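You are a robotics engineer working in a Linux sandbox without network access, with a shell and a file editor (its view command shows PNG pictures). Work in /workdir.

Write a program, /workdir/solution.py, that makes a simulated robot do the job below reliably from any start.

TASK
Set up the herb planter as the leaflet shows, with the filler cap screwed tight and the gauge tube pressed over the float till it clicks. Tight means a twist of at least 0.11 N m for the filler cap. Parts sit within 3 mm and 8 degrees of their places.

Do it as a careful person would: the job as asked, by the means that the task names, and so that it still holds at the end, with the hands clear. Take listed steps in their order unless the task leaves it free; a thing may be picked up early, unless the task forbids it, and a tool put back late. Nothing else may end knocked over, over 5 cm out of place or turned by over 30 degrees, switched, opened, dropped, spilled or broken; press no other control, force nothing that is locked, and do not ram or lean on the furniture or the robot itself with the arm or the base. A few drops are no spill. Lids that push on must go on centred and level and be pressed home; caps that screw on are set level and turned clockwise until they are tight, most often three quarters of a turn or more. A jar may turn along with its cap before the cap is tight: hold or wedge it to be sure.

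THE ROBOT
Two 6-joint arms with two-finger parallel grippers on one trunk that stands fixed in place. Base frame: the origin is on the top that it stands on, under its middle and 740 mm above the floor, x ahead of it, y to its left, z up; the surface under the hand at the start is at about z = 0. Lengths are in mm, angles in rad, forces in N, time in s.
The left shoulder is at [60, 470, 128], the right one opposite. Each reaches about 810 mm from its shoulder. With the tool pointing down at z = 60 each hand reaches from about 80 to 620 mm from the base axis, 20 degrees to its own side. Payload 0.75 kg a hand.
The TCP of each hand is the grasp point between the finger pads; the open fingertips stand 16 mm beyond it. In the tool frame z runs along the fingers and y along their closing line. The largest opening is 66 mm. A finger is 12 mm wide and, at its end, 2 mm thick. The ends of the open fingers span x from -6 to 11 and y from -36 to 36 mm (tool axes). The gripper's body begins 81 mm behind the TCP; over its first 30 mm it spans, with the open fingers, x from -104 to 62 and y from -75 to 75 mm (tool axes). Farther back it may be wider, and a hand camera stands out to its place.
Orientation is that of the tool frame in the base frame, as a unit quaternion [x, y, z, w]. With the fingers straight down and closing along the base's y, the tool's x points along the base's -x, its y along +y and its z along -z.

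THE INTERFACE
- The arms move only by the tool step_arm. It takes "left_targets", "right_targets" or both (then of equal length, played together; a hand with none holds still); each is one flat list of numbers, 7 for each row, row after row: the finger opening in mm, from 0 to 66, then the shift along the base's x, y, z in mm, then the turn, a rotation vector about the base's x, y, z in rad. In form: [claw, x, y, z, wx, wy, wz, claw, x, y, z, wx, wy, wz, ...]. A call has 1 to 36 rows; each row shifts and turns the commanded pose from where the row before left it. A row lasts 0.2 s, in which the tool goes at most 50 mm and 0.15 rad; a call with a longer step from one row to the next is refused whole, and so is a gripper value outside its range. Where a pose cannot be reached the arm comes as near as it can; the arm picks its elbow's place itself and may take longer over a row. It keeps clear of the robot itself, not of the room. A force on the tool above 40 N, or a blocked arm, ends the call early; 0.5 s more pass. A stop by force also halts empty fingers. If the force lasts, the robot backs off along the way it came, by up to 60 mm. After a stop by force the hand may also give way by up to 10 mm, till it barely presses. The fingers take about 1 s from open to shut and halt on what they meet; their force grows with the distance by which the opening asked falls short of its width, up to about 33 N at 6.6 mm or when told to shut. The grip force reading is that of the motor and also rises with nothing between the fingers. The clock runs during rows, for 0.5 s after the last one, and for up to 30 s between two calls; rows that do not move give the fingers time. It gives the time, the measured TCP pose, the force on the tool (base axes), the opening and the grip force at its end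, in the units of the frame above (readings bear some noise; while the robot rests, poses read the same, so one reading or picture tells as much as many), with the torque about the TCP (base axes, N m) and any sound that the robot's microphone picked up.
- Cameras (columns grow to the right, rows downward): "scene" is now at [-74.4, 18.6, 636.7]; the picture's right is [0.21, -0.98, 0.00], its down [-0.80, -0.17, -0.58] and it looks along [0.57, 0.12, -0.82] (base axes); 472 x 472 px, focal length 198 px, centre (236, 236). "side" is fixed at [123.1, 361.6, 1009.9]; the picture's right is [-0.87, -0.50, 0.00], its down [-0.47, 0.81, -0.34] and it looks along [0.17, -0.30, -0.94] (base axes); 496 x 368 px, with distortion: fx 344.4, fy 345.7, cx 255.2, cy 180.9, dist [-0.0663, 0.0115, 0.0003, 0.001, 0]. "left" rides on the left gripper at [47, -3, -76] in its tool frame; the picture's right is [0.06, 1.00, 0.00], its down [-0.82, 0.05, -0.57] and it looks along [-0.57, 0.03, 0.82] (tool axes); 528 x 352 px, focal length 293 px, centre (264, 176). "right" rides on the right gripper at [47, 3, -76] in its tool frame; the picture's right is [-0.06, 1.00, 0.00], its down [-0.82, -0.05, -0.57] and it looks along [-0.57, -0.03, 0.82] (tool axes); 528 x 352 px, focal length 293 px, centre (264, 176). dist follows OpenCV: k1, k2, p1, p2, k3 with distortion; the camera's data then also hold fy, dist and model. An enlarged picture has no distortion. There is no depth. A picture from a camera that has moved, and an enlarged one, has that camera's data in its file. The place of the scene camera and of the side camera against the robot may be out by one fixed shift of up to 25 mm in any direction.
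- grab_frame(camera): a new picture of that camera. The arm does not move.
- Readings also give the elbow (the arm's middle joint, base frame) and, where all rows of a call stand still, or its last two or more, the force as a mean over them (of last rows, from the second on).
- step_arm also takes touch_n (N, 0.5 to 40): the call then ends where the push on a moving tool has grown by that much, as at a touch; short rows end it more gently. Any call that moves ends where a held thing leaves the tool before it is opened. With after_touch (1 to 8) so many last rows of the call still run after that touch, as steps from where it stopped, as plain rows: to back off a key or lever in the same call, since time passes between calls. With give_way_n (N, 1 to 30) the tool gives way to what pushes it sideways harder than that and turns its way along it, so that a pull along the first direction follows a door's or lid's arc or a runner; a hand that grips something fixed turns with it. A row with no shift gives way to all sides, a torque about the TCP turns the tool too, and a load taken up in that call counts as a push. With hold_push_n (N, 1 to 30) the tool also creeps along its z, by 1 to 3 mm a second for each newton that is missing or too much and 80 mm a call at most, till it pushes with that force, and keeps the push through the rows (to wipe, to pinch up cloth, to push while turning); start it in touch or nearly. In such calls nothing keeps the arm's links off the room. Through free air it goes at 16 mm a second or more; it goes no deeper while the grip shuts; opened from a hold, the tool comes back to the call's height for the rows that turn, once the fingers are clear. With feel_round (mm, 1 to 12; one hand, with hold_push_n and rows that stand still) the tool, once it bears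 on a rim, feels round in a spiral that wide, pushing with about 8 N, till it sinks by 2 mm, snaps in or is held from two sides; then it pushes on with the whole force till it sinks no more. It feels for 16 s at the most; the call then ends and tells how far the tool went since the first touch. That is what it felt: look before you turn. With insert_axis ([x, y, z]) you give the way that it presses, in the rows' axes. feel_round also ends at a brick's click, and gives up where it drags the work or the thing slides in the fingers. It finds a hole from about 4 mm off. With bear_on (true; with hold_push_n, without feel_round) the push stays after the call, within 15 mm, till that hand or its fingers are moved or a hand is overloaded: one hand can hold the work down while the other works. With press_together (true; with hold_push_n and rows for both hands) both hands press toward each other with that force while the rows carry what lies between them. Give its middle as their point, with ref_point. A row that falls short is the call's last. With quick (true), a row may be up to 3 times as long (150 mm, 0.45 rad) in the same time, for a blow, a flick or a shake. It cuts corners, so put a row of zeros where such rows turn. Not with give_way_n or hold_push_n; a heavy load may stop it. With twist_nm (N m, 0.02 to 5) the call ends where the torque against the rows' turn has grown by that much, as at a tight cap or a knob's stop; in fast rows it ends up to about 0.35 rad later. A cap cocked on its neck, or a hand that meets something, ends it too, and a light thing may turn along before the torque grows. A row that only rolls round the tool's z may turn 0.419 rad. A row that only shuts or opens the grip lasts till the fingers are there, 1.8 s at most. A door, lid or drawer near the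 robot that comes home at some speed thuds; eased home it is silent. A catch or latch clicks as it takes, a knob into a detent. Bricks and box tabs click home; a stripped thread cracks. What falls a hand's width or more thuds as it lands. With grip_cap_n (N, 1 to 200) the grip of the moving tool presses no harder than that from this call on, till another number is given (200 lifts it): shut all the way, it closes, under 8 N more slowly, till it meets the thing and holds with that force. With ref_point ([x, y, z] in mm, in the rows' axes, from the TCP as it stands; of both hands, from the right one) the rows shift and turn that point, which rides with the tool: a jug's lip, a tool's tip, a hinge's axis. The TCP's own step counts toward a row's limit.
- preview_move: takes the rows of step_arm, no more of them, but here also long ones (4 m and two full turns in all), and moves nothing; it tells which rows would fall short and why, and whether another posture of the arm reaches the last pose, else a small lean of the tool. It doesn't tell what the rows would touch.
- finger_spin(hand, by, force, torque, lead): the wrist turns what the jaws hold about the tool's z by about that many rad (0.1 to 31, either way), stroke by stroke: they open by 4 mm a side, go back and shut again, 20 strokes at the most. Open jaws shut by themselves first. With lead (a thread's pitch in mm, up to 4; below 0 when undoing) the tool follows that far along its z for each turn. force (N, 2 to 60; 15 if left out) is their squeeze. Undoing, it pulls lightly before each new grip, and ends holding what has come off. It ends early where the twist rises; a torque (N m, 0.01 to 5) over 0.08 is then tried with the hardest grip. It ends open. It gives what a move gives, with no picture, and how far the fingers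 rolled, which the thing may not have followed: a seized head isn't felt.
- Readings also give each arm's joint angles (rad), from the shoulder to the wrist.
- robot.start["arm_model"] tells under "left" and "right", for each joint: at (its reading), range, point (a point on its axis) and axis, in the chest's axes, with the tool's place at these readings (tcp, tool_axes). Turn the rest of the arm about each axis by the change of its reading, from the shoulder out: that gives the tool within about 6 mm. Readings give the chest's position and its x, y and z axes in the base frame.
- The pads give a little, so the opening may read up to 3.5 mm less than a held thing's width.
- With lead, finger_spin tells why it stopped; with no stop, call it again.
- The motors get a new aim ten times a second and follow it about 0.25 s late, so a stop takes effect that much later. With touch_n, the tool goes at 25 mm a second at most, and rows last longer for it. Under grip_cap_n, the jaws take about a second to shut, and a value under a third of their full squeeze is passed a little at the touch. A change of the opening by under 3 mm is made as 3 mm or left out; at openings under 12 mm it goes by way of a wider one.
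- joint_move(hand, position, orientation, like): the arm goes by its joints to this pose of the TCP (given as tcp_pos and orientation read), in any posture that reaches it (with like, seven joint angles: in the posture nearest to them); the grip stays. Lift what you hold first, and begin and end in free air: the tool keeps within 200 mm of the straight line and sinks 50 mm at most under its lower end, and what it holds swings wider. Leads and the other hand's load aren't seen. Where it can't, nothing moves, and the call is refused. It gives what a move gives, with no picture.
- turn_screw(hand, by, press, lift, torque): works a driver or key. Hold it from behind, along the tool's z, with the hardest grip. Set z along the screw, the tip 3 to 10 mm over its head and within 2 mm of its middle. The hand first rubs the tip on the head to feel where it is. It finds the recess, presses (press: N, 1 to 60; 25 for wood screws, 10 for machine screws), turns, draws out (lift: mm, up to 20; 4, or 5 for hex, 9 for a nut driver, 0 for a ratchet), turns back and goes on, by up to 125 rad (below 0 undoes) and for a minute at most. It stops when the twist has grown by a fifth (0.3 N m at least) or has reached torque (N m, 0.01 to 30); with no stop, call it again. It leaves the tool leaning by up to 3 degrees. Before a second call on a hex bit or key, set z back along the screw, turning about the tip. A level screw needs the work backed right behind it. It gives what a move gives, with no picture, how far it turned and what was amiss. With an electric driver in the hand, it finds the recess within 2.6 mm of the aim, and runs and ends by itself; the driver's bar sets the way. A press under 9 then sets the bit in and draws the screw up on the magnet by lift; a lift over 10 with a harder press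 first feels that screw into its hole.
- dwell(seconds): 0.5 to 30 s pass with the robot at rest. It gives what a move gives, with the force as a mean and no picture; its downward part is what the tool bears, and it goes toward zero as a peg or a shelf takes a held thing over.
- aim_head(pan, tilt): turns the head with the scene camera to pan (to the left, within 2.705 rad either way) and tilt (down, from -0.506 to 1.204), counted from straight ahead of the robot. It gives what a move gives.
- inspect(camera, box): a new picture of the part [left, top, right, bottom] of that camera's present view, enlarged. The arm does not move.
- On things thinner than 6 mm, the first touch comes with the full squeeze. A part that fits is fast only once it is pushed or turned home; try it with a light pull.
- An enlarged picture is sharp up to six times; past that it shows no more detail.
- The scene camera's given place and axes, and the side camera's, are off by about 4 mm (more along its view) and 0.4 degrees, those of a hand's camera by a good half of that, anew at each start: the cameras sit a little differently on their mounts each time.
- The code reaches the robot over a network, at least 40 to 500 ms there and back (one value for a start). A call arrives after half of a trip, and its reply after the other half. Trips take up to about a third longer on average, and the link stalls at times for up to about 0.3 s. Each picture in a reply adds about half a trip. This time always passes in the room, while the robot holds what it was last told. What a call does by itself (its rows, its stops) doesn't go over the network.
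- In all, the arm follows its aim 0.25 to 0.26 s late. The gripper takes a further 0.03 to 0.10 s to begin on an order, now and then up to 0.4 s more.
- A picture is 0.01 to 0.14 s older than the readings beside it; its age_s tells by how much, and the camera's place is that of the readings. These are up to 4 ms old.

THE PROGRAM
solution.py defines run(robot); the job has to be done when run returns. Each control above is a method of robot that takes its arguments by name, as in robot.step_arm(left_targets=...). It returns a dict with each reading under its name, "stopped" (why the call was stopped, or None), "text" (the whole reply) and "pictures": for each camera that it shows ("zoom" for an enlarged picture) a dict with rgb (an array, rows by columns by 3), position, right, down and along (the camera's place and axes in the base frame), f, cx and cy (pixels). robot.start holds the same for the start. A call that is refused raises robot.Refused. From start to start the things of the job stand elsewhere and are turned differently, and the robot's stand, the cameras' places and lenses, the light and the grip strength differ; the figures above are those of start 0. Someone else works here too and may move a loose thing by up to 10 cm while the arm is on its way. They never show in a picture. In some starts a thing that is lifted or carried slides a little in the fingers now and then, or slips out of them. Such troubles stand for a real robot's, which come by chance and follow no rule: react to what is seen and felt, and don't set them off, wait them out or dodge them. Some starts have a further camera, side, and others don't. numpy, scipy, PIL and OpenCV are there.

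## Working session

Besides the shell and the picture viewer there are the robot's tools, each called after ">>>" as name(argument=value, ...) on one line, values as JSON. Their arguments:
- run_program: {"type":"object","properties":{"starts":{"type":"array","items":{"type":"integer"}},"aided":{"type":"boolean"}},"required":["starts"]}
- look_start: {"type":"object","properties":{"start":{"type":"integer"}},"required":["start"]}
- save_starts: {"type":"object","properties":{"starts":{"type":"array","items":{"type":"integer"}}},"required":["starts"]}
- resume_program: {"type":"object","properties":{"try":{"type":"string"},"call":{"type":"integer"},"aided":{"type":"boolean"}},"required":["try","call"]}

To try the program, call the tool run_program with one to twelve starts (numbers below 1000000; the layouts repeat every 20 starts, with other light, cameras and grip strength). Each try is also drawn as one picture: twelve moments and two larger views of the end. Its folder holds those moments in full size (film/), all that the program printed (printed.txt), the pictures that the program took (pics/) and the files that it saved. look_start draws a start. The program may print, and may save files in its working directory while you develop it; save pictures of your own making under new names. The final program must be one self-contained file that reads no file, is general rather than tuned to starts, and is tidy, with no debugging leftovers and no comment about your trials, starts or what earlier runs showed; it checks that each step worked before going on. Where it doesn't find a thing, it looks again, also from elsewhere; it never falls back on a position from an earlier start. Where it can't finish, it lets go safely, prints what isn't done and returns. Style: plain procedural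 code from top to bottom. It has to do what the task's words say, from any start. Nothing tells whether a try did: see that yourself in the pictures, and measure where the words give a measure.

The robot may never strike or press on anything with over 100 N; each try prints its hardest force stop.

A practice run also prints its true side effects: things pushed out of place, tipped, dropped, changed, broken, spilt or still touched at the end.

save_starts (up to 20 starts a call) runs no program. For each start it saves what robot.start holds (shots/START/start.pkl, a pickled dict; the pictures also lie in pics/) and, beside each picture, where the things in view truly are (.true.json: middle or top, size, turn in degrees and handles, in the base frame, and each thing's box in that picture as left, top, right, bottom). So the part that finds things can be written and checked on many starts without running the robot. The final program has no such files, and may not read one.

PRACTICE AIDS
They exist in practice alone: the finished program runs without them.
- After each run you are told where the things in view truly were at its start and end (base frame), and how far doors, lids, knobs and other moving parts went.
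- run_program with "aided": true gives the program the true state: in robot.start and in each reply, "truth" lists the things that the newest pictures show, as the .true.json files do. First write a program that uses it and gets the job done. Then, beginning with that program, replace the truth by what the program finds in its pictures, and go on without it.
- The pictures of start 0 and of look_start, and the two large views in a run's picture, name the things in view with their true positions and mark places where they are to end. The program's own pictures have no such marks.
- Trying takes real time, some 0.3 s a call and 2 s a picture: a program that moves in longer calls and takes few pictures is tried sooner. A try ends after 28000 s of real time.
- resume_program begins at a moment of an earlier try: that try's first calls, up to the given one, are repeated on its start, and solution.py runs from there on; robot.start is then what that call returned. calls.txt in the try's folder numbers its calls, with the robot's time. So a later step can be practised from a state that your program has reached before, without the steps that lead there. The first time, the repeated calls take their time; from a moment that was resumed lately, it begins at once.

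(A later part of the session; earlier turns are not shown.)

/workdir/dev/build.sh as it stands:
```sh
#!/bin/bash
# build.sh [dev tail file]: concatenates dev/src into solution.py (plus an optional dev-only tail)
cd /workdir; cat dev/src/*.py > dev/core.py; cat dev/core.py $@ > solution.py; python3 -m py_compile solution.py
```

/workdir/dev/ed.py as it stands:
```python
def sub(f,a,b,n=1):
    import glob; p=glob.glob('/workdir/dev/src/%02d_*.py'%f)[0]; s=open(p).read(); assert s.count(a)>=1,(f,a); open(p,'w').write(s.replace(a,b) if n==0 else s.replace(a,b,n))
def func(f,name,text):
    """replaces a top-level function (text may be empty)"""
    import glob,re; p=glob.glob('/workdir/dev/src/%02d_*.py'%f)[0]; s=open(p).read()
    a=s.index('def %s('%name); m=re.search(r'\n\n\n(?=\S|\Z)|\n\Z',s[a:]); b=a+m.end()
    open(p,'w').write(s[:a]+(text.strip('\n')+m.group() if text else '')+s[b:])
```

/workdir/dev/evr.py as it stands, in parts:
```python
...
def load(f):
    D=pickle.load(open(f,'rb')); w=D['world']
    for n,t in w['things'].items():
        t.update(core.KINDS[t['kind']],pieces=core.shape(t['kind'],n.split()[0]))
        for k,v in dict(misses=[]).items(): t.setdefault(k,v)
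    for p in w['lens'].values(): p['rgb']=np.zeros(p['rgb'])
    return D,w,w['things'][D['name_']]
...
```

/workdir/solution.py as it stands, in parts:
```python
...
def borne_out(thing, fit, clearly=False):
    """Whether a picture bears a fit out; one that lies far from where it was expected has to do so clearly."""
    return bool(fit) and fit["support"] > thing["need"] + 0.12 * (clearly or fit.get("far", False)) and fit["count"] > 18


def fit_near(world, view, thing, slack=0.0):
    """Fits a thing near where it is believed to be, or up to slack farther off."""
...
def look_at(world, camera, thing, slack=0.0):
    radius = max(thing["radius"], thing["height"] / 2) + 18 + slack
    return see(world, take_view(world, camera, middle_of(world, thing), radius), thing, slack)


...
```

```bash
cd /workdir && cat dev/src/06* dev/src/07*
```

```text
# ---------------------------------------------------------------- finding things

def known_parts(world):
    return [thing for thing in world["things"].values() if "hold" in thing and thing["pose"] is not None]


def middle_of(world, thing):
    return apply(thing_pose(world, thing), UP * thing["height"] / 2)


def balance(world, view, fit):
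    """Takes a camera's colour cast and brightness from the planter's white deck."""
    spots = np.array([(x, y, DECK) for x in range(-135, 90, 5) for y in (-48, 16)], float)
    colours = sample(view["rgb"].astype(np.float32), pixels(view, apply(fit["frame"], spots))[None])[0]
    world["white"][view["camera"]] = np.percentile(colours, 65, axis=0).astype(np.float32) / [165, 160, 150]
    view["cues"].clear()


def see(world, view, thing, slack=0.0):
    """Updates what is known from a thing's outline in a picture; tells whether it showed there."""
    camera = view["camera"]
    fit = fit_near(world, view, thing, slack)
    if not borne_out(thing, fit):
        return False
    if thing["kind"] == "planter" and camera not in world["white"]:
        balance(world, view, fit)
    if absorb(world, camera, thing, fit, np.inf if thing["kind"] == "gripper" else 30):
        return True
    if not borne_out(thing, fit, clearly=True):
        return False
    moved = length(gap(camera_pose(world, camera) @ fit["frame"], thing_pose(world, thing)) * [1, 1, 1, 50, 50, 50])
    moved = np.clip(moved, 1, 1.5 if thing["kind"] == "planter" and camera in HANDS else 5)
    loosen(world, thing["slots"], moved * np.array([1, 1, 1, 0.02, 0.02, 0.02] if thing["on"] else [1, 1, 0, 0, 0, 0.01]))
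    if camera in HANDS:
        loosen(world, world["arms"][camera]["slots"][OFFSET], [0.003] * 6)
    fit = fit_near(world, view, thing, slack)
    return borne_out(thing, fit) and absorb(world, camera, thing, fit, 60)


def free_of_things(world, thing, places):
    """How much room a thing would have at each of these places on the table."""
    room = np.full(len(places), 1e3)
    for other in world["things"].values():
        if other is not thing and other["pose"] is not None and other["on"] is None:
            local = apply(inverse(thing_pose(world, other)), places)[:, :2]
            middle, half = FOOTPRINTS.get(other["kind"], (0, 0))
            distance = length(np.maximum(np.abs(local - middle) - half, 0))
            room = np.minimum(room, distance - (0 if other["kind"] in FOOTPRINTS else other["radius"]))
    return room


def scan(world, thing, tile, level, slant):
    """The best fits of a thing that rests in a picture's area, at about this level and slant."""
    view, middle, reach = tile
    eye = camera_pose(world, view["camera"])
    yaws = {"planter": range(0, 360, 9), "leaflet": range(-12, 13, 4), "marker": range(0, 180, 15)}
    yaws = range(0, 360, 10 if slant > 1 else 45) if slant else yaws.get(thing["kind"], [0])
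    rests = [tipped(thing, yaw, slant) for yaw in np.radians(yaws)]
    if thing["kind"] == "planter" and thing["pose"] is not None:
        rests = [rest for rest in rests if rest[:3, 0] @ thing["pose"][:3, 0] > 0.7]
    step = 8.0 if thing["kind"] in FOOTPRINTS else 2.0
    cell = grid(np.eye(3)[:2], 25 * step, step)
    tried = []
    for place in grid(np.eye(3)[:2], reach + 25 * step, 50 * step) + [*middle[:2], level]:
        shifts = cell[(free_of_things(world, thing, place + cell) > 3) & (np.abs((place + cell)[:, :2] - middle[:2]) < reach).all(1)]
        for rest in rests if len(shifts) else ():
            tried += slide(world, view, thing, inverse(eye) @ shifted(rest, place), shifts @ eye[:3, :3], step)
    axes = np.kron(np.eye(2), eye[:3, :3])
    prior = axes.T @ np.diag([3 * step, 3 * step, 8, *[0.15 if slant else 0.015] * 2, 0.2]) ** 2 @ axes
    screens = screens_for(world, view["camera"], thing)
    reaches = (2.0 * step, 2.0 * step, 1.5 * step, step, 0.6 * step, 1.5, 0.8)
    fits = [fit_outline(world, view, thing, frame, prior, screens, reaches)
            for score, frame in sorted(tried, key=lambda pair: -pair[0])[:8] if score > 0.1]
    fits = sorted((fit for fit in fits if borne_out(thing, fit)), key=lambda fit: -fit["count"] * fit["support"])
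    apart = [fit for fit in fits if length(gap(fit["frame"], fits[0]["frame"])[:3]) > 5 * step]
    return [(fit, view, slant) for fit in fits[:1] + apart[:1]]


def confirm(world, thing, fit, cameras):
    """How much of a thing's outline a fit and close-ups from further cameras bear out; 0 if too little."""
    good, shown = fit["count"], fit["count"] / fit["support"]
    for camera in cameras:
        view = take_view(world, camera, middle_of(world, thing), 70)
        frame = inverse(camera_pose(world, camera)) @ thing_pose(world, thing)
        shown += sum(len(points) for _, points, _ in outline(view, thing, frame, screens_for(world, camera, thing)))
        fit = fit_near(world, view, thing)
        if fit and (not borne_out(thing, fit) or absorb(world, camera, thing, fit, 60)):
            good += fit["count"]
    return good ** 2 / shown * (good / shown > thing["need"] + 0.09 * ("hold" in thing))


def find(world, thing, tiles, level=None):
    """Searches pictures, each given with the middle and reach of its area, for a thing that stands
    upright at a level. With no level given, it may also lean or lie, on the table or on a tray."""
    slants, vague = (0,), {"planter": 0.1, "leaflet": 3.0}.get(thing["kind"], 1.0)
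    if level is None:
        slants, vague, level = (0, 0.2, *thing["falls"]), 4.0, TRAY_FLOOR / 2
    fits = [found for slant in slants for tile in tiles for found in scan(world, thing, tile, level, slant)]
    outcomes = [(0, thing["pose"], world["state"], world["cov"])]
    for fit, view, slant in fits:
        world["state"], world["cov"] = (values.copy() for values in outcomes[0][2:])
        frame = camera_pose(world, view["camera"]) @ fit["frame"]
        rest = tipped(thing, heading(frame[:3, 0]), slant)
        frame = pose([*frame[:2, 3], level + rest[2, 3]], (frame if slant else rest)[:3, :3])
        doubt = 15.0 if slant else vague
        assume(world, thing, None, frame, [30, 30, 0.5 * doubt, 0.01 * doubt, 0.01 * doubt, 0.1])
        if see(world, view, thing) if thing["kind"] == "planter" else absorb(world, view["camera"], thing, fit):
            score = confirm(world, thing, fit, {other["camera"] for other, _, _ in tiles} - {view["camera"]})
            outcomes.append((score * (0.8 if slant else 1), frame, world["state"], world["cov"]))
    score, thing["pose"], world["state"], world["cov"] = max(outcomes, key=lambda outcome: outcome[0])
    return score > 0


def scene_tiles(world, middles, reach):
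    return [(take_view(world, "scene", [*middle[:2], 35], 1.3 * reach), np.array(middle), reach) for middle in middles]


def survey(world):
    """Finds the planter, the leaflet and the parts with the scene camera."""
    things = world["things"]
    for hand in HANDS:
        park(world, hand)
    if not find(world, things["planter"], scene_tiles(world, [(350, 80)], 260), 0):
        search(world, things["planter"])
    middle = thing_pose(world, things["planter"])[:2, 3]
    see(world, take_view(world, "scene", middle_of(world, things["planter"]), 170), things["planter"])
    find(world, things["leaflet"], [(take_view(world, "scene", [580, middle[1], 130], 380), [550, middle[1]], 190)], 0)
    tiles = scene_tiles(world, [(350, middle[1] + side) for side in (-420, -260, 240, 400)], 148)
    for thing in things.values():
        if "hold" in thing:
            find(world, thing, tiles, TRAY_FLOOR)
    world["tray spots"] = np.array([middle_of(world, thing) for thing in known_parts(world)])


def sight_pose(world, hand, eye, point, roll):
    """The tool pose that puts the hand's camera at eye, with the point in front of the fingertips."""
    ray = (point - eye) / length(point - eye)
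    axes = turn(roll * ray) @ tool_axes(heading(ray), np.arccos(-ray[2]) - 0.3)
    return within_reach(world["arms"][hand], pose(eye - axes @ world["arms"][hand]["mount"][:3, 3], axes))


def look_about(world, hand):
    """Fits all that stands in the hand's whole picture, and gives that picture."""
    view = take_view(world, hand)
    see(world, view, world["things"]["planter"], 0 if hand in world["white"] else 50)
    for thing in known_parts(world) if hand in world["white"] else ():
        if length(middle_of(world, thing) - tool_pose(world, hand)[:3, 3]) < 330:
            see(world, view, thing)
    return view


def calibrate(world, hand):
    """Learns an arm's errors by looking at the planter and the parts from several postures,
    and its camera's mount from the fingers, which alone stay sharp in the mean of these pictures."""
    shoulder, views = world["arms"][hand]["shoulder"], []
    planter = middle_of(world, world["things"]["planter"])
    parts = [middle_of(world, thing) for thing in known_parts(world)]
    tray = np.mean(sorted(parts + [planter], key=lambda place: length(place - shoulder))[:5], 0)
    for point, short, height, roll in ((planter, 200, 360, 0), (planter, 130, 330, 1.3), (planter, 190, 300, -1.3),
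                                       (tray, 60, 310, -1.3), (tray, 100, 290, 0), (tray, 30, 310, 1.3)):
        inward = (shoulder - point)[:2]
        eye = np.append(point[:2] + inward / length(inward) * max(short, length(inward) - 500), height)
        line(world, hand, sight_pose(world, hand, eye, point, roll))
        views.append(look_about(world, hand))
    park(world, hand)
    views.append(look_about(world, hand))
    see(world, dict(views[0], rgb=np.mean([view["rgb"] for view in views], 0), cues={}), gripper(world, hand))


def look_at(world, camera, thing, slack=0.0):
    radius = max(thing["radius"], thing["height"] / 2) + 18 + slack
    return see(world, take_view(world, camera, middle_of(world, thing), radius), thing, slack)


def look_all_round(world, thing, cameras=("scene", *HANDS)):
    """Looks at a thing at rest, and at the planter if it is on it; tells how many cameras saw it."""
    if thing["on"]:
        look_at(world, "scene", world["things"]["planter"], 8)
    seen = 0
    for camera in cameras:
        view = take_view(world, camera, middle_of(world, thing), 70)
        if thing["on"]:
            see(world, view, world["things"]["planter"])
        seen += see(world, view, thing)
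    return seen


def search(world, thing):
    """Looks for a thing anew: at its place, then area by area with the scene camera and a free hand."""
    level, reach = (0, 260) if thing["kind"] == "planter" else (None, 148)
    last = np.array([350, 80]) if thing["pose"] is None else middle_of(world, thing)[:2]
    areas = sorted(((x, y) for y in (450, 225, 0, -225, -400) for x in (230, 450)), key=lambda area: length(last - area))
    free = [hand for hand in HANDS if not held_by(world, hand)]
    for hand in free:
        park(world, hand)
    if thing["kind"] != "planter":
        assume(world, thing, "planter", seat_of(thing)["pose"], [4, 4, 3, 0.1, 0.1, 0.05])
        if look_all_round(world, thing) > 1:
            return
        assume(world, thing, None, upright([*last, 0], 0), np.zeros(6))
    elif find(world, thing, scene_tiles(world, [last], reach), level):
        return
    for x, y in [last, *areas]:
        tiles = scene_tiles(world, [(x, y)], reach)
        hand = free[0] if y > 0 else free[-1]
        eye = np.array([max(x - 60, 200), y, 300])
        travel(world, hand, aloft(world, hand, sight_pose(world, hand, eye, np.array([max(x, 230), y, 0]), 0)))
        found = find(world, thing, tiles + [(take_view(world, hand), np.array([x, y]), reach)], level)
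        park(world, hand)
        if found:
            return
    raise Trouble(f"the {thing['name']} is not to be seen")


# ---------------------------------------------------------------- choosing grips

def grip_pose(thing, yaw, tilt):
    """The tool's pose in a thing's axes when it grips that thing. From the side, the fingertips
    stay short of what the thing lies on, and a cloche is taken by its dome."""
    axes, across = tool_axes(yaw, tilt), tilt > 0.7
    lowest = min(axes[2] @ (-3, 0, FINGERTIP), axes[2] @ (7, 0, FINGERTIP + 1))
    pad = np.maximum(PAD, across * (FINGERTIP + 0.5 - tipped(thing, 0, np.pi / 2)[2, 3]) * UP)
    hold = 24 if across and thing["kind"] == "cloche" else thing["hold"]
    return pose([*-axes[:2] @ pad, hold - lowest], axes)


def grip_width(thing, grip):
    broadside = {"marker": abs(grip[0, 1]) > 0.7, "cloche": apply(grip, PAD)[2] < 42}
    return 2 * thing["radius"] - 1.5 if broadside.get(thing["kind"]) else thing["width"]


def obstacles(world, thing, near):
    """Points on all that a hand has to stay clear of, near a place, while it handles a thing."""
    others = [other for other in world["things"].values() if other is not thing and other["pose"] is not None]
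    points = [apply(thing_pose(world, other), np.vstack([part["corners"] for part in other["pieces"]])[::2])
              for other in others]
    points = np.vstack(points + [lathe((50, 40), *((25, z) for z in range(80, 400, 40)))[::4]])
    return points[length((points - near)[:, :2]) < 230]


def strain(world, hand, frames, solids, points):
    """How near a hand comes to its limits or to obstacles at these poses; infinite where it can't be."""
    arm, worst = world["arms"][hand], 0.0
    corners = np.vstack([solid["corners"] for solid in solids[:1] + solids[2:4] + solids[5:]])
    for frame in frames:
        joints = backward(arm, frame) - world["state"][arm["slots"][OFFSET]]
        room = min(joint_room(arm, joints), 2.9 - abs(joints[5]))
        if room < 0.1:
            return np.inf
        local = apply(inverse(frame), points)
        clear = min((local @ solid["planes"][:, :3].T + solid["planes"][:, 3]).max(1).min(initial=40) for solid in solids)
        clear = min(clear, apply(frame, corners)[:, 2].min() - 20)
        if clear < 1:
            return np.inf
        worst = max(worst, 0.2 / min(room, 0.6) + 5 / min(clear, 15) + 0.1 * abs(joints[5]))
    return worst


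def backed_off(frame, distance):
    return shifted(frame, -distance * frame[:3, 2])


def seat_of(thing):
    """A part's place on the planter."""
    words = thing["name"].split()
    if thing["kind"] in ("pot", "marker"):
        place = BAYS[COLOURS.index(words[0])], SLOT_Y if thing["kind"] == "marker" else HOLE_Y
    elif thing["kind"] == "cloche":
        place = BAYS[int(words[1]) - 1], HOLE_Y
    else:
        place = NECK if thing["kind"] == "cap" else COLLAR
    return dict(on="planter", holder=False, pose=pose([*place, thing["rest"]]))


def rise_of(thing, seat):
    """How far over a seat a thing has to come before it goes down."""
    return thing["entry"] - thing["rest"] if seat["on"] == "planter" else 15.0 * seat["holder"]


def seat_pose(world, seat, yaw=0.0):
    frame = seat["pose"] @ upright((0, 0, 0), yaw)
    return thing_pose(world, world["things"]["planter"]) @ frame if seat["on"] == "planter" else frame


def best_turn(world, hand, thing, grip, seat):
    """The least strain with which a thing, gripped so, is set on a seat, and its turn there."""
    points = obstacles(world, thing, seat_pose(world, seat)[:3, 3])
    points = points[points[:, 2] > (DECK + 1 if seat["on"] == "planter" else 0)]
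    solids = gripper_shape(grip_width(thing, grip) + 10)
    yaws = np.radians(range(0, 360, 180 if thing["kind"] == "marker" else 15))
    options = []
    for yaw in yaws if lean(seat["pose"]) < 0.3 else [-heading(grip[:3, 1])]:
        frame = seat_pose(world, seat, yaw) @ grip
        over = shifted(frame, (rise_of(thing, seat) + 12) * UP)
        high = raised(world, hand, over, length(grip[:3, 3]))
        frames = [over, frame, high]
        if thing["kind"] == "cap" and seat["on"]:
            frames += [seat_pose(world, seat, yaw - turned) @ grip for turned in np.linspace(0, STROKE, 5)]
        options.append((strain(world, hand, frames, solids, points) + length(gap(high, over)[:2]) / 15, yaw))
    return min(options)


def plan_carry(world, thing, hand, seat, frame):
    """The least strain with which a hand brings a thing from a pose to a seat, and the grip for it.
    A grip like one that has been tried there counts for more."""
    points = obstacles(world, thing, frame[:3, 3])
    points = points[points[:, 2] > (DECK + 1 if thing["on"] == "planter" else 0)]
    tilts = (0.0,) if thing["kind"] == "cap" and seat["on"] else (0.0, 0.15, 0.3, 0.45, 0.6)
    yaws = np.radians(range(0, 360, 90 if thing["kind"] == "marker" else 15))
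    if lying(frame):
        tilts = lean(frame) - np.array((0.1, 0, 0.27, -0.23, 0.5, -0.5) if lying(seat["pose"]) else (0.62, 0.75, 0.5, 0.35))
        yaws = heading(-frame[2]) + np.unique(np.arange(-2, 3) * max(tipped(thing, 0, np.pi / 2)[2, 3] - 8, 0) / 65)
    best = np.inf, None
    for tilt in tilts:
        for yaw in yaws:
            grip = grip_pose(thing, yaw, tilt)
            if yaw == yaws[0] or thing["kind"] == "marker":
                placing = best_turn(world, hand, thing, grip, seat)[0] + 6 * (tilt - tilts[0] - 0.1) ** 2
                placing += 0.5 * (grip_width(thing, grip) != thing["width"])
                solids = gripper_shape(min(grip_width(thing, grip) + thing["leeway"], OPEN))
            if placing < best[0]:
                frames = [shifted(frame @ grip, 45 * UP), frame @ grip, backed_off(frame @ grip, 55)]
                cost = placing + strain(world, hand, frames, solids, points) + 2 * abs(frames[1][2, 1])
                cost += sum(length(gap(tried, frames[1]) * [1, 1, 1, 100, 100, 100]) < 60 for tried in thing["grips"])
                best = (cost, grip) if cost < best[0] else best
    return best


def free_spot(world, thing):
    """A seat on the bare table that both hands reach."""
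    spots = grid(np.eye(3)[:2], 200, 10) + [300, 0, 0]
    room = np.minimum(free_of_things(world, thing, spots) - 65, length(spots) - 175)
    room = np.minimum(room, length((spots[:, None] - world["tray spots"])[..., :2]).min(1) - 120)
    reach = np.max([length(spots - arm["shoulder"]) for arm in world["arms"].values()], 0)
    return dict(on=None, holder=False, pose=pose(spots[np.argmin(reach - 10 * np.minimum(room, 0))]))


def plan_route(world, thing, seat):
    """Hand, grip and seat of the next carry: straight to the seat, or to the table for a new grip.
    A fallen thing that can stand is stood up on the table first; an overturned cloche is set
    on its rim and rights itself. In a tight spot the fingers open less."""
    frame, spot = thing_pose(world, thing), free_spot(world, thing)

    def all_round(slant):
        return [dict(spot, pose=spot["pose"] @ tipped(thing, yaw, slant)) for yaw in np.radians(range(0, 360, 15))]

    seats, stops = [seat], [] if thing["kind"] == "marker" else [spot]
    if lying(frame):
        slant = min(thing["falls"], key=lambda fall: abs(fall - lean(frame)), default=0)
        seats, stops = all_round(0.45) if slant > 2 else stops or seats, all_round(slant)
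    for leeway in (22, 10):
        thing["leeway"] = leeway
        routes = [(*plan_carry(world, thing, hand, seat, frame), hand, seat) for hand in HANDS for seat in seats]
        for stop in stops if min(route[0] for route in routes) > 3.0 else ():
            cost, grip, hand = min(((*plan_carry(world, thing, hand, stop, frame), hand) for hand in HANDS), key=lambda way: way[0])
            if cost < np.inf:
                cost += min(plan_carry(world, thing, taker, seat, stop["pose"])[0] for taker in HANDS for seat in seats)
                routes.append((cost, grip, hand, stop))
        cost, grip, hand, goal = min(routes, key=lambda route: route[0])
        if cost < np.inf:
            return hand, grip, goal
    raise Trouble("no grip brings it to its place")
```

```bash
cd /workdir && cat dev/src/08*; cat dev/log.py
```

```text
# ---------------------------------------------------------------- picking and placing

def other_hand(hand):
    return HANDS[hand == "left"]


def holds(world, hand, thing):
    return -4 < world["arms"][hand]["opening"] - thing["gripped"] < 2.5


def check_grip(world, hand, thing):
    if not holds(world, hand, thing):
        raise Trouble("it is not in the fingers")


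def grasp(world, hand, thing, grip):
    """Goes to a thing, looking at it on the way down, and shuts the fingers on it."""
    arm = world["arms"][hand]
    park(world, other_hand(hand))
    arm["grip"], thing["gripped"] = OPEN, grip_width(thing, grip)
    thing["grips"].append(thing_pose(world, thing) @ grip)
    travel(world, hand, backed_off(thing_pose(world, thing) @ grip, 55))
    for distance, within in ((27, 2.5), (0, 1.5), (0, 1.3)):
        if not look_at(world, hand, thing, 8 if distance else 2):
            raise Trouble("it is not where it was")
        arm["grip"] = min(thing["gripped"] + thing["leeway"], OPEN)
        settle(world, hand, backed_off(thing_pose(world, thing) @ grip, distance), within=within)
    held = inverse(tool_pose(world, hand)) @ thing_pose(world, thing)
    held[1, 3] -= apply(held, apply(grip, PAD) * UP)[1]
    thing.setdefault("came from", dict(on=None, holder=thing["in_holder"], pose=thing_pose(world, thing)))
    set_grip(world, hand, 0, thing["force"])
    check_grip(world, hand, thing)
    assume(world, thing, hand, held, [0.8, 0.8, 0.6, 0.015, 0.02, 0.015])
    thing["in_holder"] = False


def lift(world, hand, thing):
    thing["turned"] = 0.0
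    line(world, hand, shifted(tool_pose(world, hand), 30 * UP), pace=8)
    check_grip(world, hand, thing)
    look_at(world, hand, thing)


def may_have_slid(world, thing, slide, swing):
    """Adds the doubt of a thing sliding between the pads and swinging about them."""
    swinging = np.append(np.cross([0, 1, 0], own_pose(world, thing)[:3, 3] - PAD), [0, 1, 0])
    loosen(world, thing["slots"], np.c_[slide * np.eye(6)[:, [0, 2]], swing * swinging])


def may_have_touched(world, hand, distance):
    """Adds the doubt of the light planter having moved, and of the arm having bent, at a touch."""
    loosen(world, world["things"]["planter"]["slots"], distance * np.array([1, 1, 0, 0, 0, 0.007]))
    loosen(world, world["arms"][hand]["slots"][PLAY], [0.002] * 6)


def watch(world, hand, thing, seat, cameras):
    """Looks at a held thing over its seat; tells whether the seat is still where it was."""
    planter, there, held = world["things"]["planter"], seat["on"] is None, False
    check_grip(world, hand, thing)
    may_have_slid(world, thing, 0.3, 0.01)
    for camera in cameras:
        there |= bool(seat["on"]) and camera != hand and look_at(world, camera, planter, 8)
        view = take_view(world, camera, thing_pose(world, thing)[:3, 3] + 15 * UP, 60 if camera == hand else 70)
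        there |= bool(seat["on"]) and see(world, view, planter)
        held |= see(world, view, thing, 0 if camera == hand else 3)
    if not held:
        may_have_slid(world, thing, 3, 0.1)
        for camera in cameras:
            look_at(world, camera, thing)
    return there


def over_seat(world, thing, seat):
    """How far a thing's foot is beside a seat, and how far above it."""
    off = thing_pose(world, thing)[:3, 3] - seat_pose(world, seat)[:3, 3]
    return length(off[:2]), off[2]


def seated(world, thing, seat):
    beside, above = over_seat(world, thing, seat)
    deep_enough = min(0.65 * (thing["rim"] - thing["rest"]), 3.5) if seat["on"] else 7
    level_enough = 0.22 if seat["on"] and thing["kind"] == "tube" else 0.13
    askew = abs(lean(thing_pose(world, thing)) - lean(seat["pose"]))
    return thing["fast"] or (beside < 5 and above < deep_enough and askew < level_enough)


def feel_for(world, hand, thing, seat):
    """Feels round for the opening with a thing that bears on its rim, and looks where it has got to."""
    relax(world, hand)
    play(world, hand, [], hold_push_n=4, feel_round=4, insert_axis=[0, 0, -1])
    may_have_touched(world, hand, 2.0)
    may_have_slid(world, thing, 2.0, 0.03 + lean(thing_pose(world, thing)))
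    watch(world, hand, thing, seat, ["scene", other_hand(hand), hand])


def place(world, hand, thing, seat):
    """Brings a held thing over a seat and lowers it; tells whether it has come to rest there."""
    cost, yaw = best_turn(world, hand, thing, inverse(own_pose(world, thing)), seat)
    if cost == np.inf:
        raise Trouble("the hand can't set it down as it is held")
    rise, others = rise_of(thing, seat), ["scene", other_hand(hand)]
    rim = thing["rim"] - thing["rest"] if seat["on"] else rise

    def over(height):
        return shifted(seat_pose(world, seat, yaw), height * UP) @ inverse(own_pose(world, thing))

    def hover(height):
        settle(world, hand, over(height), own_pose(world, thing)[:3, 3], 1.5)
        return watch(world, hand, thing, seat, [hand]) or watch(world, hand, thing, seat, others)

    travel(world, hand, aloft(world, hand, over(rise + 14)))
    if seat["on"] and not any(look_at(world, camera, world["things"]["planter"], 8) for camera in others):
        search(world, world["things"]["planter"])
        return False
    line(world, hand, over(rise + 14))
    if not watch(world, hand, thing, seat, others + [hand]) or (rise > rim and not hover(rise + 6)):
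        return False
    for _ in range(4):
        if not hover(max(rim, min(rise, 20)) + 6):
            return False
        if seat["on"] and thing["kind"] == "cap" and np.pi - lean(own_pose(world, thing)) > 0.08:
            raise Trouble("it sits askew in the fingers")
        for height in [rim - 5, -1] if rim > 6 else [-1]:
            line(world, hand, over(height), pace=4, trust=0)
            if over_seat(world, thing, seat)[1] > rim - 1.5:
                break
        may_have_touched(world, hand, 0.7)
        watch(world, hand, thing, seat, [other_hand(hand), hand])
        if not seated(world, thing, seat):
            watch(world, hand, thing, seat, others)
        if rim and not seated(world, thing, seat) and over_seat(world, thing, seat)[0] < 2.5:
            feel_for(world, hand, thing, seat)
        if seated(world, thing, seat):
            return True
        relax(world, hand)
        line(world, hand, shifted(tool_pose(world, hand), max(rim + 6 - over_seat(world, thing, seat)[1], 6) * UP), pace=8)
    hover(rise + 14)
    return False


def release(world, hand, thing, seat):
    """Opens the fingers, backs off and looks how the thing has come to rest."""
    frame = thing_pose(world, thing)
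    if seat["on"]:
        frame = inverse(thing_pose(world, world["things"]["planter"])) @ frame
    foot = seat["pose"][:3, 3] if seat["on"] else [*frame[:2, 3], TRAY_FLOOR * seat["holder"]]
    relax(world, hand)
    set_grip(world, hand, world["arms"][hand]["opening"] + 12)
    if lying(frame):
        assume(world, thing, None, frame, [5, 5, 4, 0.1, 0.1, 0.1])
    else:
        doubt = [1.5, 1.5, 2, 0.03, 0.03, 0.03] if seat["on"] else [2, 2, 0.7, 0.008, 0.008, 0.03]
        assume(world, thing, seat["on"], upright(foot, heading(frame[:3, 0])), doubt)
    thing["in_holder"] = seat["holder"]
    line(world, hand, backed_off(tool_pose(world, hand), 50), pace=12)
    set_grip(world, hand, OPEN)
    may_have_touched(world, hand, 0.7)
    if not look_all_round(world, thing, (hand, other_hand(hand), "scene") if seat["on"] else (hand,)):
        raise Trouble("it did not stay where it was set")


def screw_tight(world, hand, cap, seat):
    """Turns the cap clockwise, stroke by stroke, till the twist tells that it is tight."""
    arm, planter = world["arms"][hand], world["things"]["planter"]
    relax(world, hand)
    grip = grip_pose(cap, heading(-(inverse(thing_pose(world, planter)) @ tool_pose(world, hand))[:3, 0]), 0)
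    assume(world, cap, "planter", seat["pose"], [1, 1, 3, 0.02, 0.02, 0])
    for _ in range(16):
        stopped = command(world, "finger_spin", hand=hand, by=STROKE, force=15, torque=TWIST, lead=LEAD)
        tight = "torque asked for" in str(stopped)
        cap["turned"] += world["reply"]["fingers rolled"]
        cap["fast"] = tight and cap["turned"] > 1.5 * np.pi
        if tight and not cap["fast"]:
            command(world, "finger_spin", hand=hand, by=-cap["turned"] - STROKE, force=15, lead=-LEAD)
            cap["turned"] = 0.0
        seat["pose"][2, 3] = max(cap["rest"] - LEAD * cap["turned"] / (2 * np.pi), DECK + 1)
        let_be(arm)
        arm["grip"] = cap["width"] + 16
        may_have_touched(world, hand, 1.5)
        for camera in ("scene", other_hand(hand)):
            look_at(world, camera, planter, 10)
        if stopped:
            return
        settle(world, hand, seat_pose(world, seat) @ grip, within=1.5)


def press_home(world, hand, tube, seat):
    """Presses the tube down, righting it and pressing harder each time, till it clicks."""
    arm = world["arms"][hand]
    relax(world, hand)
    set_grip(world, hand, 0)
    for force in (4, 4, 10, 16, 21, 25, 28, 30, 30, 30, 30, 30):
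        if tube["fast"]:
            return
        may_have_touched(world, hand, 0.7)
        watch(world, hand, tube, seat, [other_hand(hand), hand])
        frame = thing_pose(world, tube)
        righted = nudged(frame, np.append([0, 0, 0], np.cross(frame[:3, 2], UP))) @ inverse(own_pose(world, tube))
        push = np.clip(arm["push"] + force - world["reply"][hand + "_wrist_force"][2], force / 2, arm["push"] + 9)
        drive(world, hand, [arm["goal"] + joints_for(world, hand, righted) - arm["joints"]], push)


def done(world, thing):
    if thing["kind"] in ("cap", "tube"):
        return thing["fast"]
    return thing["on"] == "planter" and seated(world, thing, seat_of(thing))


def carry(world, thing):
    """One carry of a part: to its place, or to the table where the other hand takes over."""
    hand, grip, seat = plan_route(world, thing, seat_of(thing))
    grasp(world, hand, thing, grip)
    if not seated(world, thing, seat) or thing["turned"] > 6 * np.pi:
        lift(world, hand, thing)
        if not any(place(world, hand, thing, seat) for _ in range(8)):
            raise Trouble("it does not go down into its place")
    if seat["on"] and thing["kind"] == "cap":
        screw_tight(world, hand, thing, seat)
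    if seat["on"] and thing["kind"] == "tube":
        press_home(world, hand, thing, seat)
    release(world, hand, thing, seat)


def put_down(world, hand, thing):
    """Lets go of a held thing where it stands safely."""
    seat = seat_of(thing)
    if not seated(world, thing, seat):
        seat = thing["came from"] if thing["kind"] == "marker" else free_spot(world, thing)
        if not any(place(world, hand, thing, seat) for _ in range(4)):
            raise Trouble("it can't be set down")
    release(world, hand, thing, seat)


def free_hands(world):
    """Sets down what a hand still holds, and takes both hands aside."""
    for hand in HANDS:
        arm, thing = world["arms"][hand], held_by(world, hand)
        if thing and holds(world, hand, thing):
            put_down(world, hand, thing)
        elif thing:
            assume(world, thing, None, upright([*middle_of(world, thing)[:2], 0], 0), [30, 30, 3, 0, 0, 0])
        if not arm["parked"]:
            set_grip(world, hand, arm["opening"] + 12)
            park(world, hand)


def install(world, thing):
    """Brings a part to its place; where a step fails, finds it anew and tries again."""
    lost = thing["pose"] is None or thing["on"] is not None
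    for _ in range(10):
        try:
            if lost:
                free_hands(world)
                if not thing["fast"]:
                    search(world, thing)
            if done(world, thing):
                return
            carry(world, thing)
            lost = False
        except Trouble as trouble:
            print(f"{thing['name']}: {trouble}")
            lost = True
    raise Trouble(f"the {thing['name']} does not get into its place")


def still_in_place(world, thing):
    """Looks whether a loose part that nothing covers still sits in its place."""
    if thing["kind"] not in ("marker", "cloche"):
        return True
    loosen(world, thing["slots"], [2, 2, 2, 0.05, 0.05, 0.03])
    return look_all_round(world, thing) > 0 and done(world, thing)


def run(robot):
    world = new_world(robot)
    parts = [world["things"][name] for name in STEPS]
    to_do = list(parts)
    try:
        survey(world)
        for hand in HANDS:
            calibrate(world, hand)
        for _ in range(3):
            while to_do:
                install(world, to_do[0])
                to_do.pop(0)
            free_hands(world)
            to_do = [part for part in parts if not still_in_place(world, part)]
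            if not to_do:
                return
    except Trouble as trouble:
        print(trouble)
    print("Not done:", ", ".join(part["name"] for part in to_do))
    try:
        free_hands(world)
    except Trouble as trouble:
        print("The hands are not clear:", trouble)


# ---- dev only: logging
import pickle, traceback
class Logger:
    def __init__(s, robot):
        s.robot, s.start, s.Refused, s.log, s.truth = robot, robot.start, robot.Refused, [], []
    def __getattr__(s, name):
        def call(**k):
            try:
                r = getattr(s.robot, name)(**k)
            except s.robot.Refused as e:
                s.log.append((name, k, str(e))); note("\n%d REFUSED %s" % (len(s.log), e)); raise
            s.log.append((name, k, dict(r, pictures={c: {a: b for a, b in p.items() if a != "rgb"} for c, p in r.get("pictures", {}).items()})))
            s.truth = r.get("truth") or s.truth
            if "camera" in k: note("\n%d %s:" % (len(s.log), k["camera"][0]))
            elif r.get("heard") or r.get("stopped") or "feel_round" in k: note("\n%d !! %s %s %s" % (len(s.log), "feel" * ("feel_round" in k), r.get("heard") or "", (r.get("stopped") or "")[:70]))
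            return r
        return call
TRACE = []
note = TRACE.append
LOG = []
FITS = []
def wrap_dev():
    g = globals(); osee, ofit, oseated, oprint = see, fit_outline, seated, print
    def fit2(*a, **k): FITS.append(ofit(*a, **k)); return FITS[-1]
    def see2(w, v, t, *a, **k):
        FITS.clear(); f0 = inverse(camera_pose(w, v["camera"])) @ thing_pose(w, t); ok = osee(w, v, t, *a, **k); P = thing_pose(w, t); f1 = inverse(camera_pose(w, v["camera"])) @ P
        if any(FITS) or t["on"]:
            note(" %s%s %s %.1f" % ("" if ok else "NO ", t["name"].replace(" marker", "M").replace(" pot", "P").replace("planter", "pl"), "/".join("-" if f is None else "%.2f s%.0f" % (f["support"], f.get("surprise", -1)) for f in FITS), length(f1[:3, 3] - f0[:3, 3])))
            if "hold" in t and ok:
                note(" z%.1f l%.1f" % (P[2, 3], np.degrees(lean(P))))
                loc = apply(inverse(thing_pose(w, w["things"]["planter"])), P[:3, 3]) - seat_of(t)["pose"][:3, 3]
                if length(loc[:2]) < 50: note(" at(%.1f %.1f)" % tuple(loc[:2]))
                c = [x for x in LOG[0].truth if x["name"].endswith(t["kind"])]; m = middle_of(w, t)
                if c: x = min(c, key=lambda x: length(m - x["centre"])); note(" err(%.0f %.0f %.0f) t%s" % (*(m - x["centre"]), x.get("tilt")))
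            note(" |")
        return ok
    def seated2(w, t, seat):
        ok = oseated(w, t, seat); o = over_seat(w, t, seat)
        if o[0] < 40: note("\n%d == %s %s %s beside %.1f above %.1f lean %.1f" % (len(LOG[0].log), t["name"], t["on"], "IN" if ok else "OUT", *o, np.degrees(lean(thing_pose(w, t)))))
        return ok
    def tag(name):
        f = g[name]
        def call(w, *a):
            note("\n%d ## %s %s" % (len(LOG[0].log), name, " ".join(x if isinstance(x, str) else x.get("name", str(x.get("on"))) for x in a if isinstance(x, (str, dict))))); return f(w, *a)
        g[name] = call
    def print2(*a): note("\n%d >> %s" % (len(LOG[0].log), " ".join(map(str, a)))); oprint(*a)
    def dump(w, name, **more):
        w = dict(w, robot=None, reply=None, lens={c: dict(p, rgb=p["rgb"].shape) for c, p in w["lens"].items()}, things={n: dict(t, pieces=None) for n, t in w["things"].items()})
        pickle.dump(dict(world=w, truth=LOG[0].truth, **more), open("%s_%d.pkl" % (name, len(LOG[0].log)), "wb"))
    ofind, oroute = find, plan_route
    def find2(w, t, tiles, level=None):
        if level is None: dump(w, "find", name_=t["name"], tiles=[(dict(v, cues={}), m, r) for v, m, r in tiles], truths=[x[2].get("truth") for x in LOG[0].log[-4:] if not isinstance(x[2], str)])
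        ok = ofind(w, t, tiles, level)
        if level is None: note(" FOUND %s l%.0f" % (middle_of(w, t).round(), np.degrees(lean(thing_pose(w, t)))) if ok else " not here")
        return ok
    def route2(w, t, seat):
        try: return oroute(w, t, seat)
        except Trouble: dump(w, "route", name_=t["name"]); raise
    g.update(fit_outline=fit2, see=see2, seated=seated2, print=print2, find=find2, plan_route=route2)
    for name in ("grasp", "place", "release", "search", "press_home", "screw_tight"): tag(name)
job = run
def run(robot):
    L = Logger(robot); LOG.append(L); wrap_dev()
    try:
        job(L)
    except Exception:
        __import__('builtins').print(traceback.format_exc()[-700:])
    open("trace.txt", "w").write("".join(TRACE) + "\n")
    pickle.dump(dict(start=robot.start, log=L.log), open("log.pkl", "wb"))
```

```bash
cd /workdir && cat > dev/a.py <<'EOF'
import sys; sys.path.insert(0,'/workdir/dev')
from ed import *
sub(6, '''    fit = fit_near(world, view, thing, slack)
    if not borne_out(thing, fit):
        return False
    if thing["kind"] == "planter" and camera''', '''    fit = fit_near(world, view, thing, slack)
    thing["glimpsed"] = bool(fit) and not fit["far"] and fit["support"] > thing["need"] / 2
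    if not borne_out(thing, fit):
        return False
    if thing["kind"] == "planter" and camera''')
sub(8, '''        if not look_at(world, hand, thing, 8 if distance else 2):
''', '''        if not look_at(world, hand, thing, 8 if distance else 2) and (distance or not thing["glimpsed"]):
''')
EOF
python3 dev/a.py && dev/build.sh && wc -l solution.py && awk 'length>120' solution.py | wc -l; ls shots | head -30; ls shots/0 shots/0/pics; ls runs | tail -5; df -h /workdir | tail -1
```

```text
1473 solution.py
16
0
1
10
11
12
13
14
15
16
17
18
19
2
3
4
5
6
7
8
9
shots/0:
pics
start.pkl

shots/0/pics:
000_left.json
000_left.png
000_left.true.json
000_right.json
000_right.png
000_right.true.json
000_scene.json
000_scene.png
000_scene.true.json
000_side.json
000_side.png
000_side.true.json
026_start183
026_start184
026_start185
026_start186
026_start187
/dev/vda        252G  3.9G   78G   5% /
```

```bash
cd /workdir && python3 -c "
import json
d=json.load(open('shots/5/pics/000_scene.true.json'))
print(json.dumps(d)[:2500])
"; for i in $(seq 0 19); do ls shots/$i/pics | grep png | tr '\n' ' '; echo; done | sort | uniq -c
```

```text
{"time_s": 0.0, "things": [{"name": "herb planter", "centre": [291.0, 127.0, 35.0], "size": [290.0, 112.0, 70.0], "yaw": -7.0, "tilt": 0, "foot_top_z": [0.0, 70.0], "box": [188, 182, 259, 279]}, {"name": "orange basil pot", "centre": [365.0, 345.0, 35.0], "size": [49.0, 49.0, 60.0], "yaw": -93.0, "tilt": 0, "foot_top_z": [5.0, 65.0], "box": [157, 186, 174, 204]}, {"name": "orange basil marker", "centre": [286.0, 445.0, 45.0], "size": [38.0, 6.0, 80.0], "yaw": -93.0, "tilt": 0, "foot_top_z": [5.0, 85.0], "box": [114, 196, 131, 213]}, {"name": "small cloche", "centre": [445.0, -150.0, 37.0], "size": [57.0, 57.0, 64.0], "yaw": -90.0, "tilt": 0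, "foot_top_z": [5.0, 69.0], "box": [312, 192, 333, 214]}, {"name": "blue parsley pot", "centre": [281.0, 350.0, 35.0], "size": [49.0, 49.0, 60.0], "yaw": -93.0, "tilt": 0, "foot_top_z": [5.0, 65.0], "box": [145, 206, 163, 225]}, {"name": "blue parsley marker", "centre": [455.0, 435.0, 45.0], "size": [38.0, 6.0, 80.0], "yaw": -93.0, "tilt": 0, "foot_top_z": [5.0, 85.0], "box": [141, 158, 154, 175]}, {"name": "small cloche", "centre": [360.0, -150.0, 37.0], "size": [57.0, 57.0, 64.0], "yaw": -90.0, "tilt": 0, "foot_top_z": [5.0, 69.0], "box": [310, 214, 332, 236]}, {"name": "yellow chives pot", "centre": [450.0, 340.0, 35.0], "size": [49.0, 49.0, 60.0], "yaw": -93.0, "tilt": 0, "foot_top_z": [5.0, 65.0], "box": [168, 167, 184, 186]}, {"name": "yellow chives marker", "centre": [371.0, 440.0, 45.0], "size": [38.0, 6.0, 80.0], "yaw": -93.0, "tilt": 0, "foot_top_z": [5.0, 85.0], "box": [129, 176, 143, 193]}, {"name": "small cloche", "centre": [275.0, -150.0, 37.0], "size": [57.0, 57.0, 64.0], "yaw": -90.0, "tilt": 0, "foot_top_z": [5.0, 69.0], "box": [308, 237, 331, 261]}, {"name": "red-tipped float", "centre": [360.0, -245.0, 35.0], "size": [16.0, 16.0, 59.0], "yaw": -90.0, "tilt": 0, "foot_top_z": [5.0, 64.0], "box": [349, 223, 360, 235]}, {"name": "gauge tube", "centre": [445.0, -245.0, 38.0], "size": [22.0, 22.0, 66.0], "yaw": -90.0, "tilt": 0, "foot_top_z": [5.0, 71.0], "box": [349, 197, 363, 213]}, {"name": "filler cap", "centre": [275.0, -245.0, 13.0], "size": [32.0, 32.0, 16.0], "yaw": -90.0, "tilt": 0, "foot_top_z": [5.0, 22.0], "box": [345, 252, 359, 264]}, {"name": "grey parts tray", "centre": [360.0, -190.0, 8.0], "size": [200.0, 260.0, 15.0], "yaw": -90.0, "tilt": 0, "foot_top_z": [0.0, 15.0], "box": [296, 193, 369, 276]}, {"name": "grey parts tray", "centre": [368.0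, 385.0, 10.0], "size": [200.0, 260.0, 19.0], "
     20 000_left.png 000_right.png 000_scene.png 000_side.png 
```

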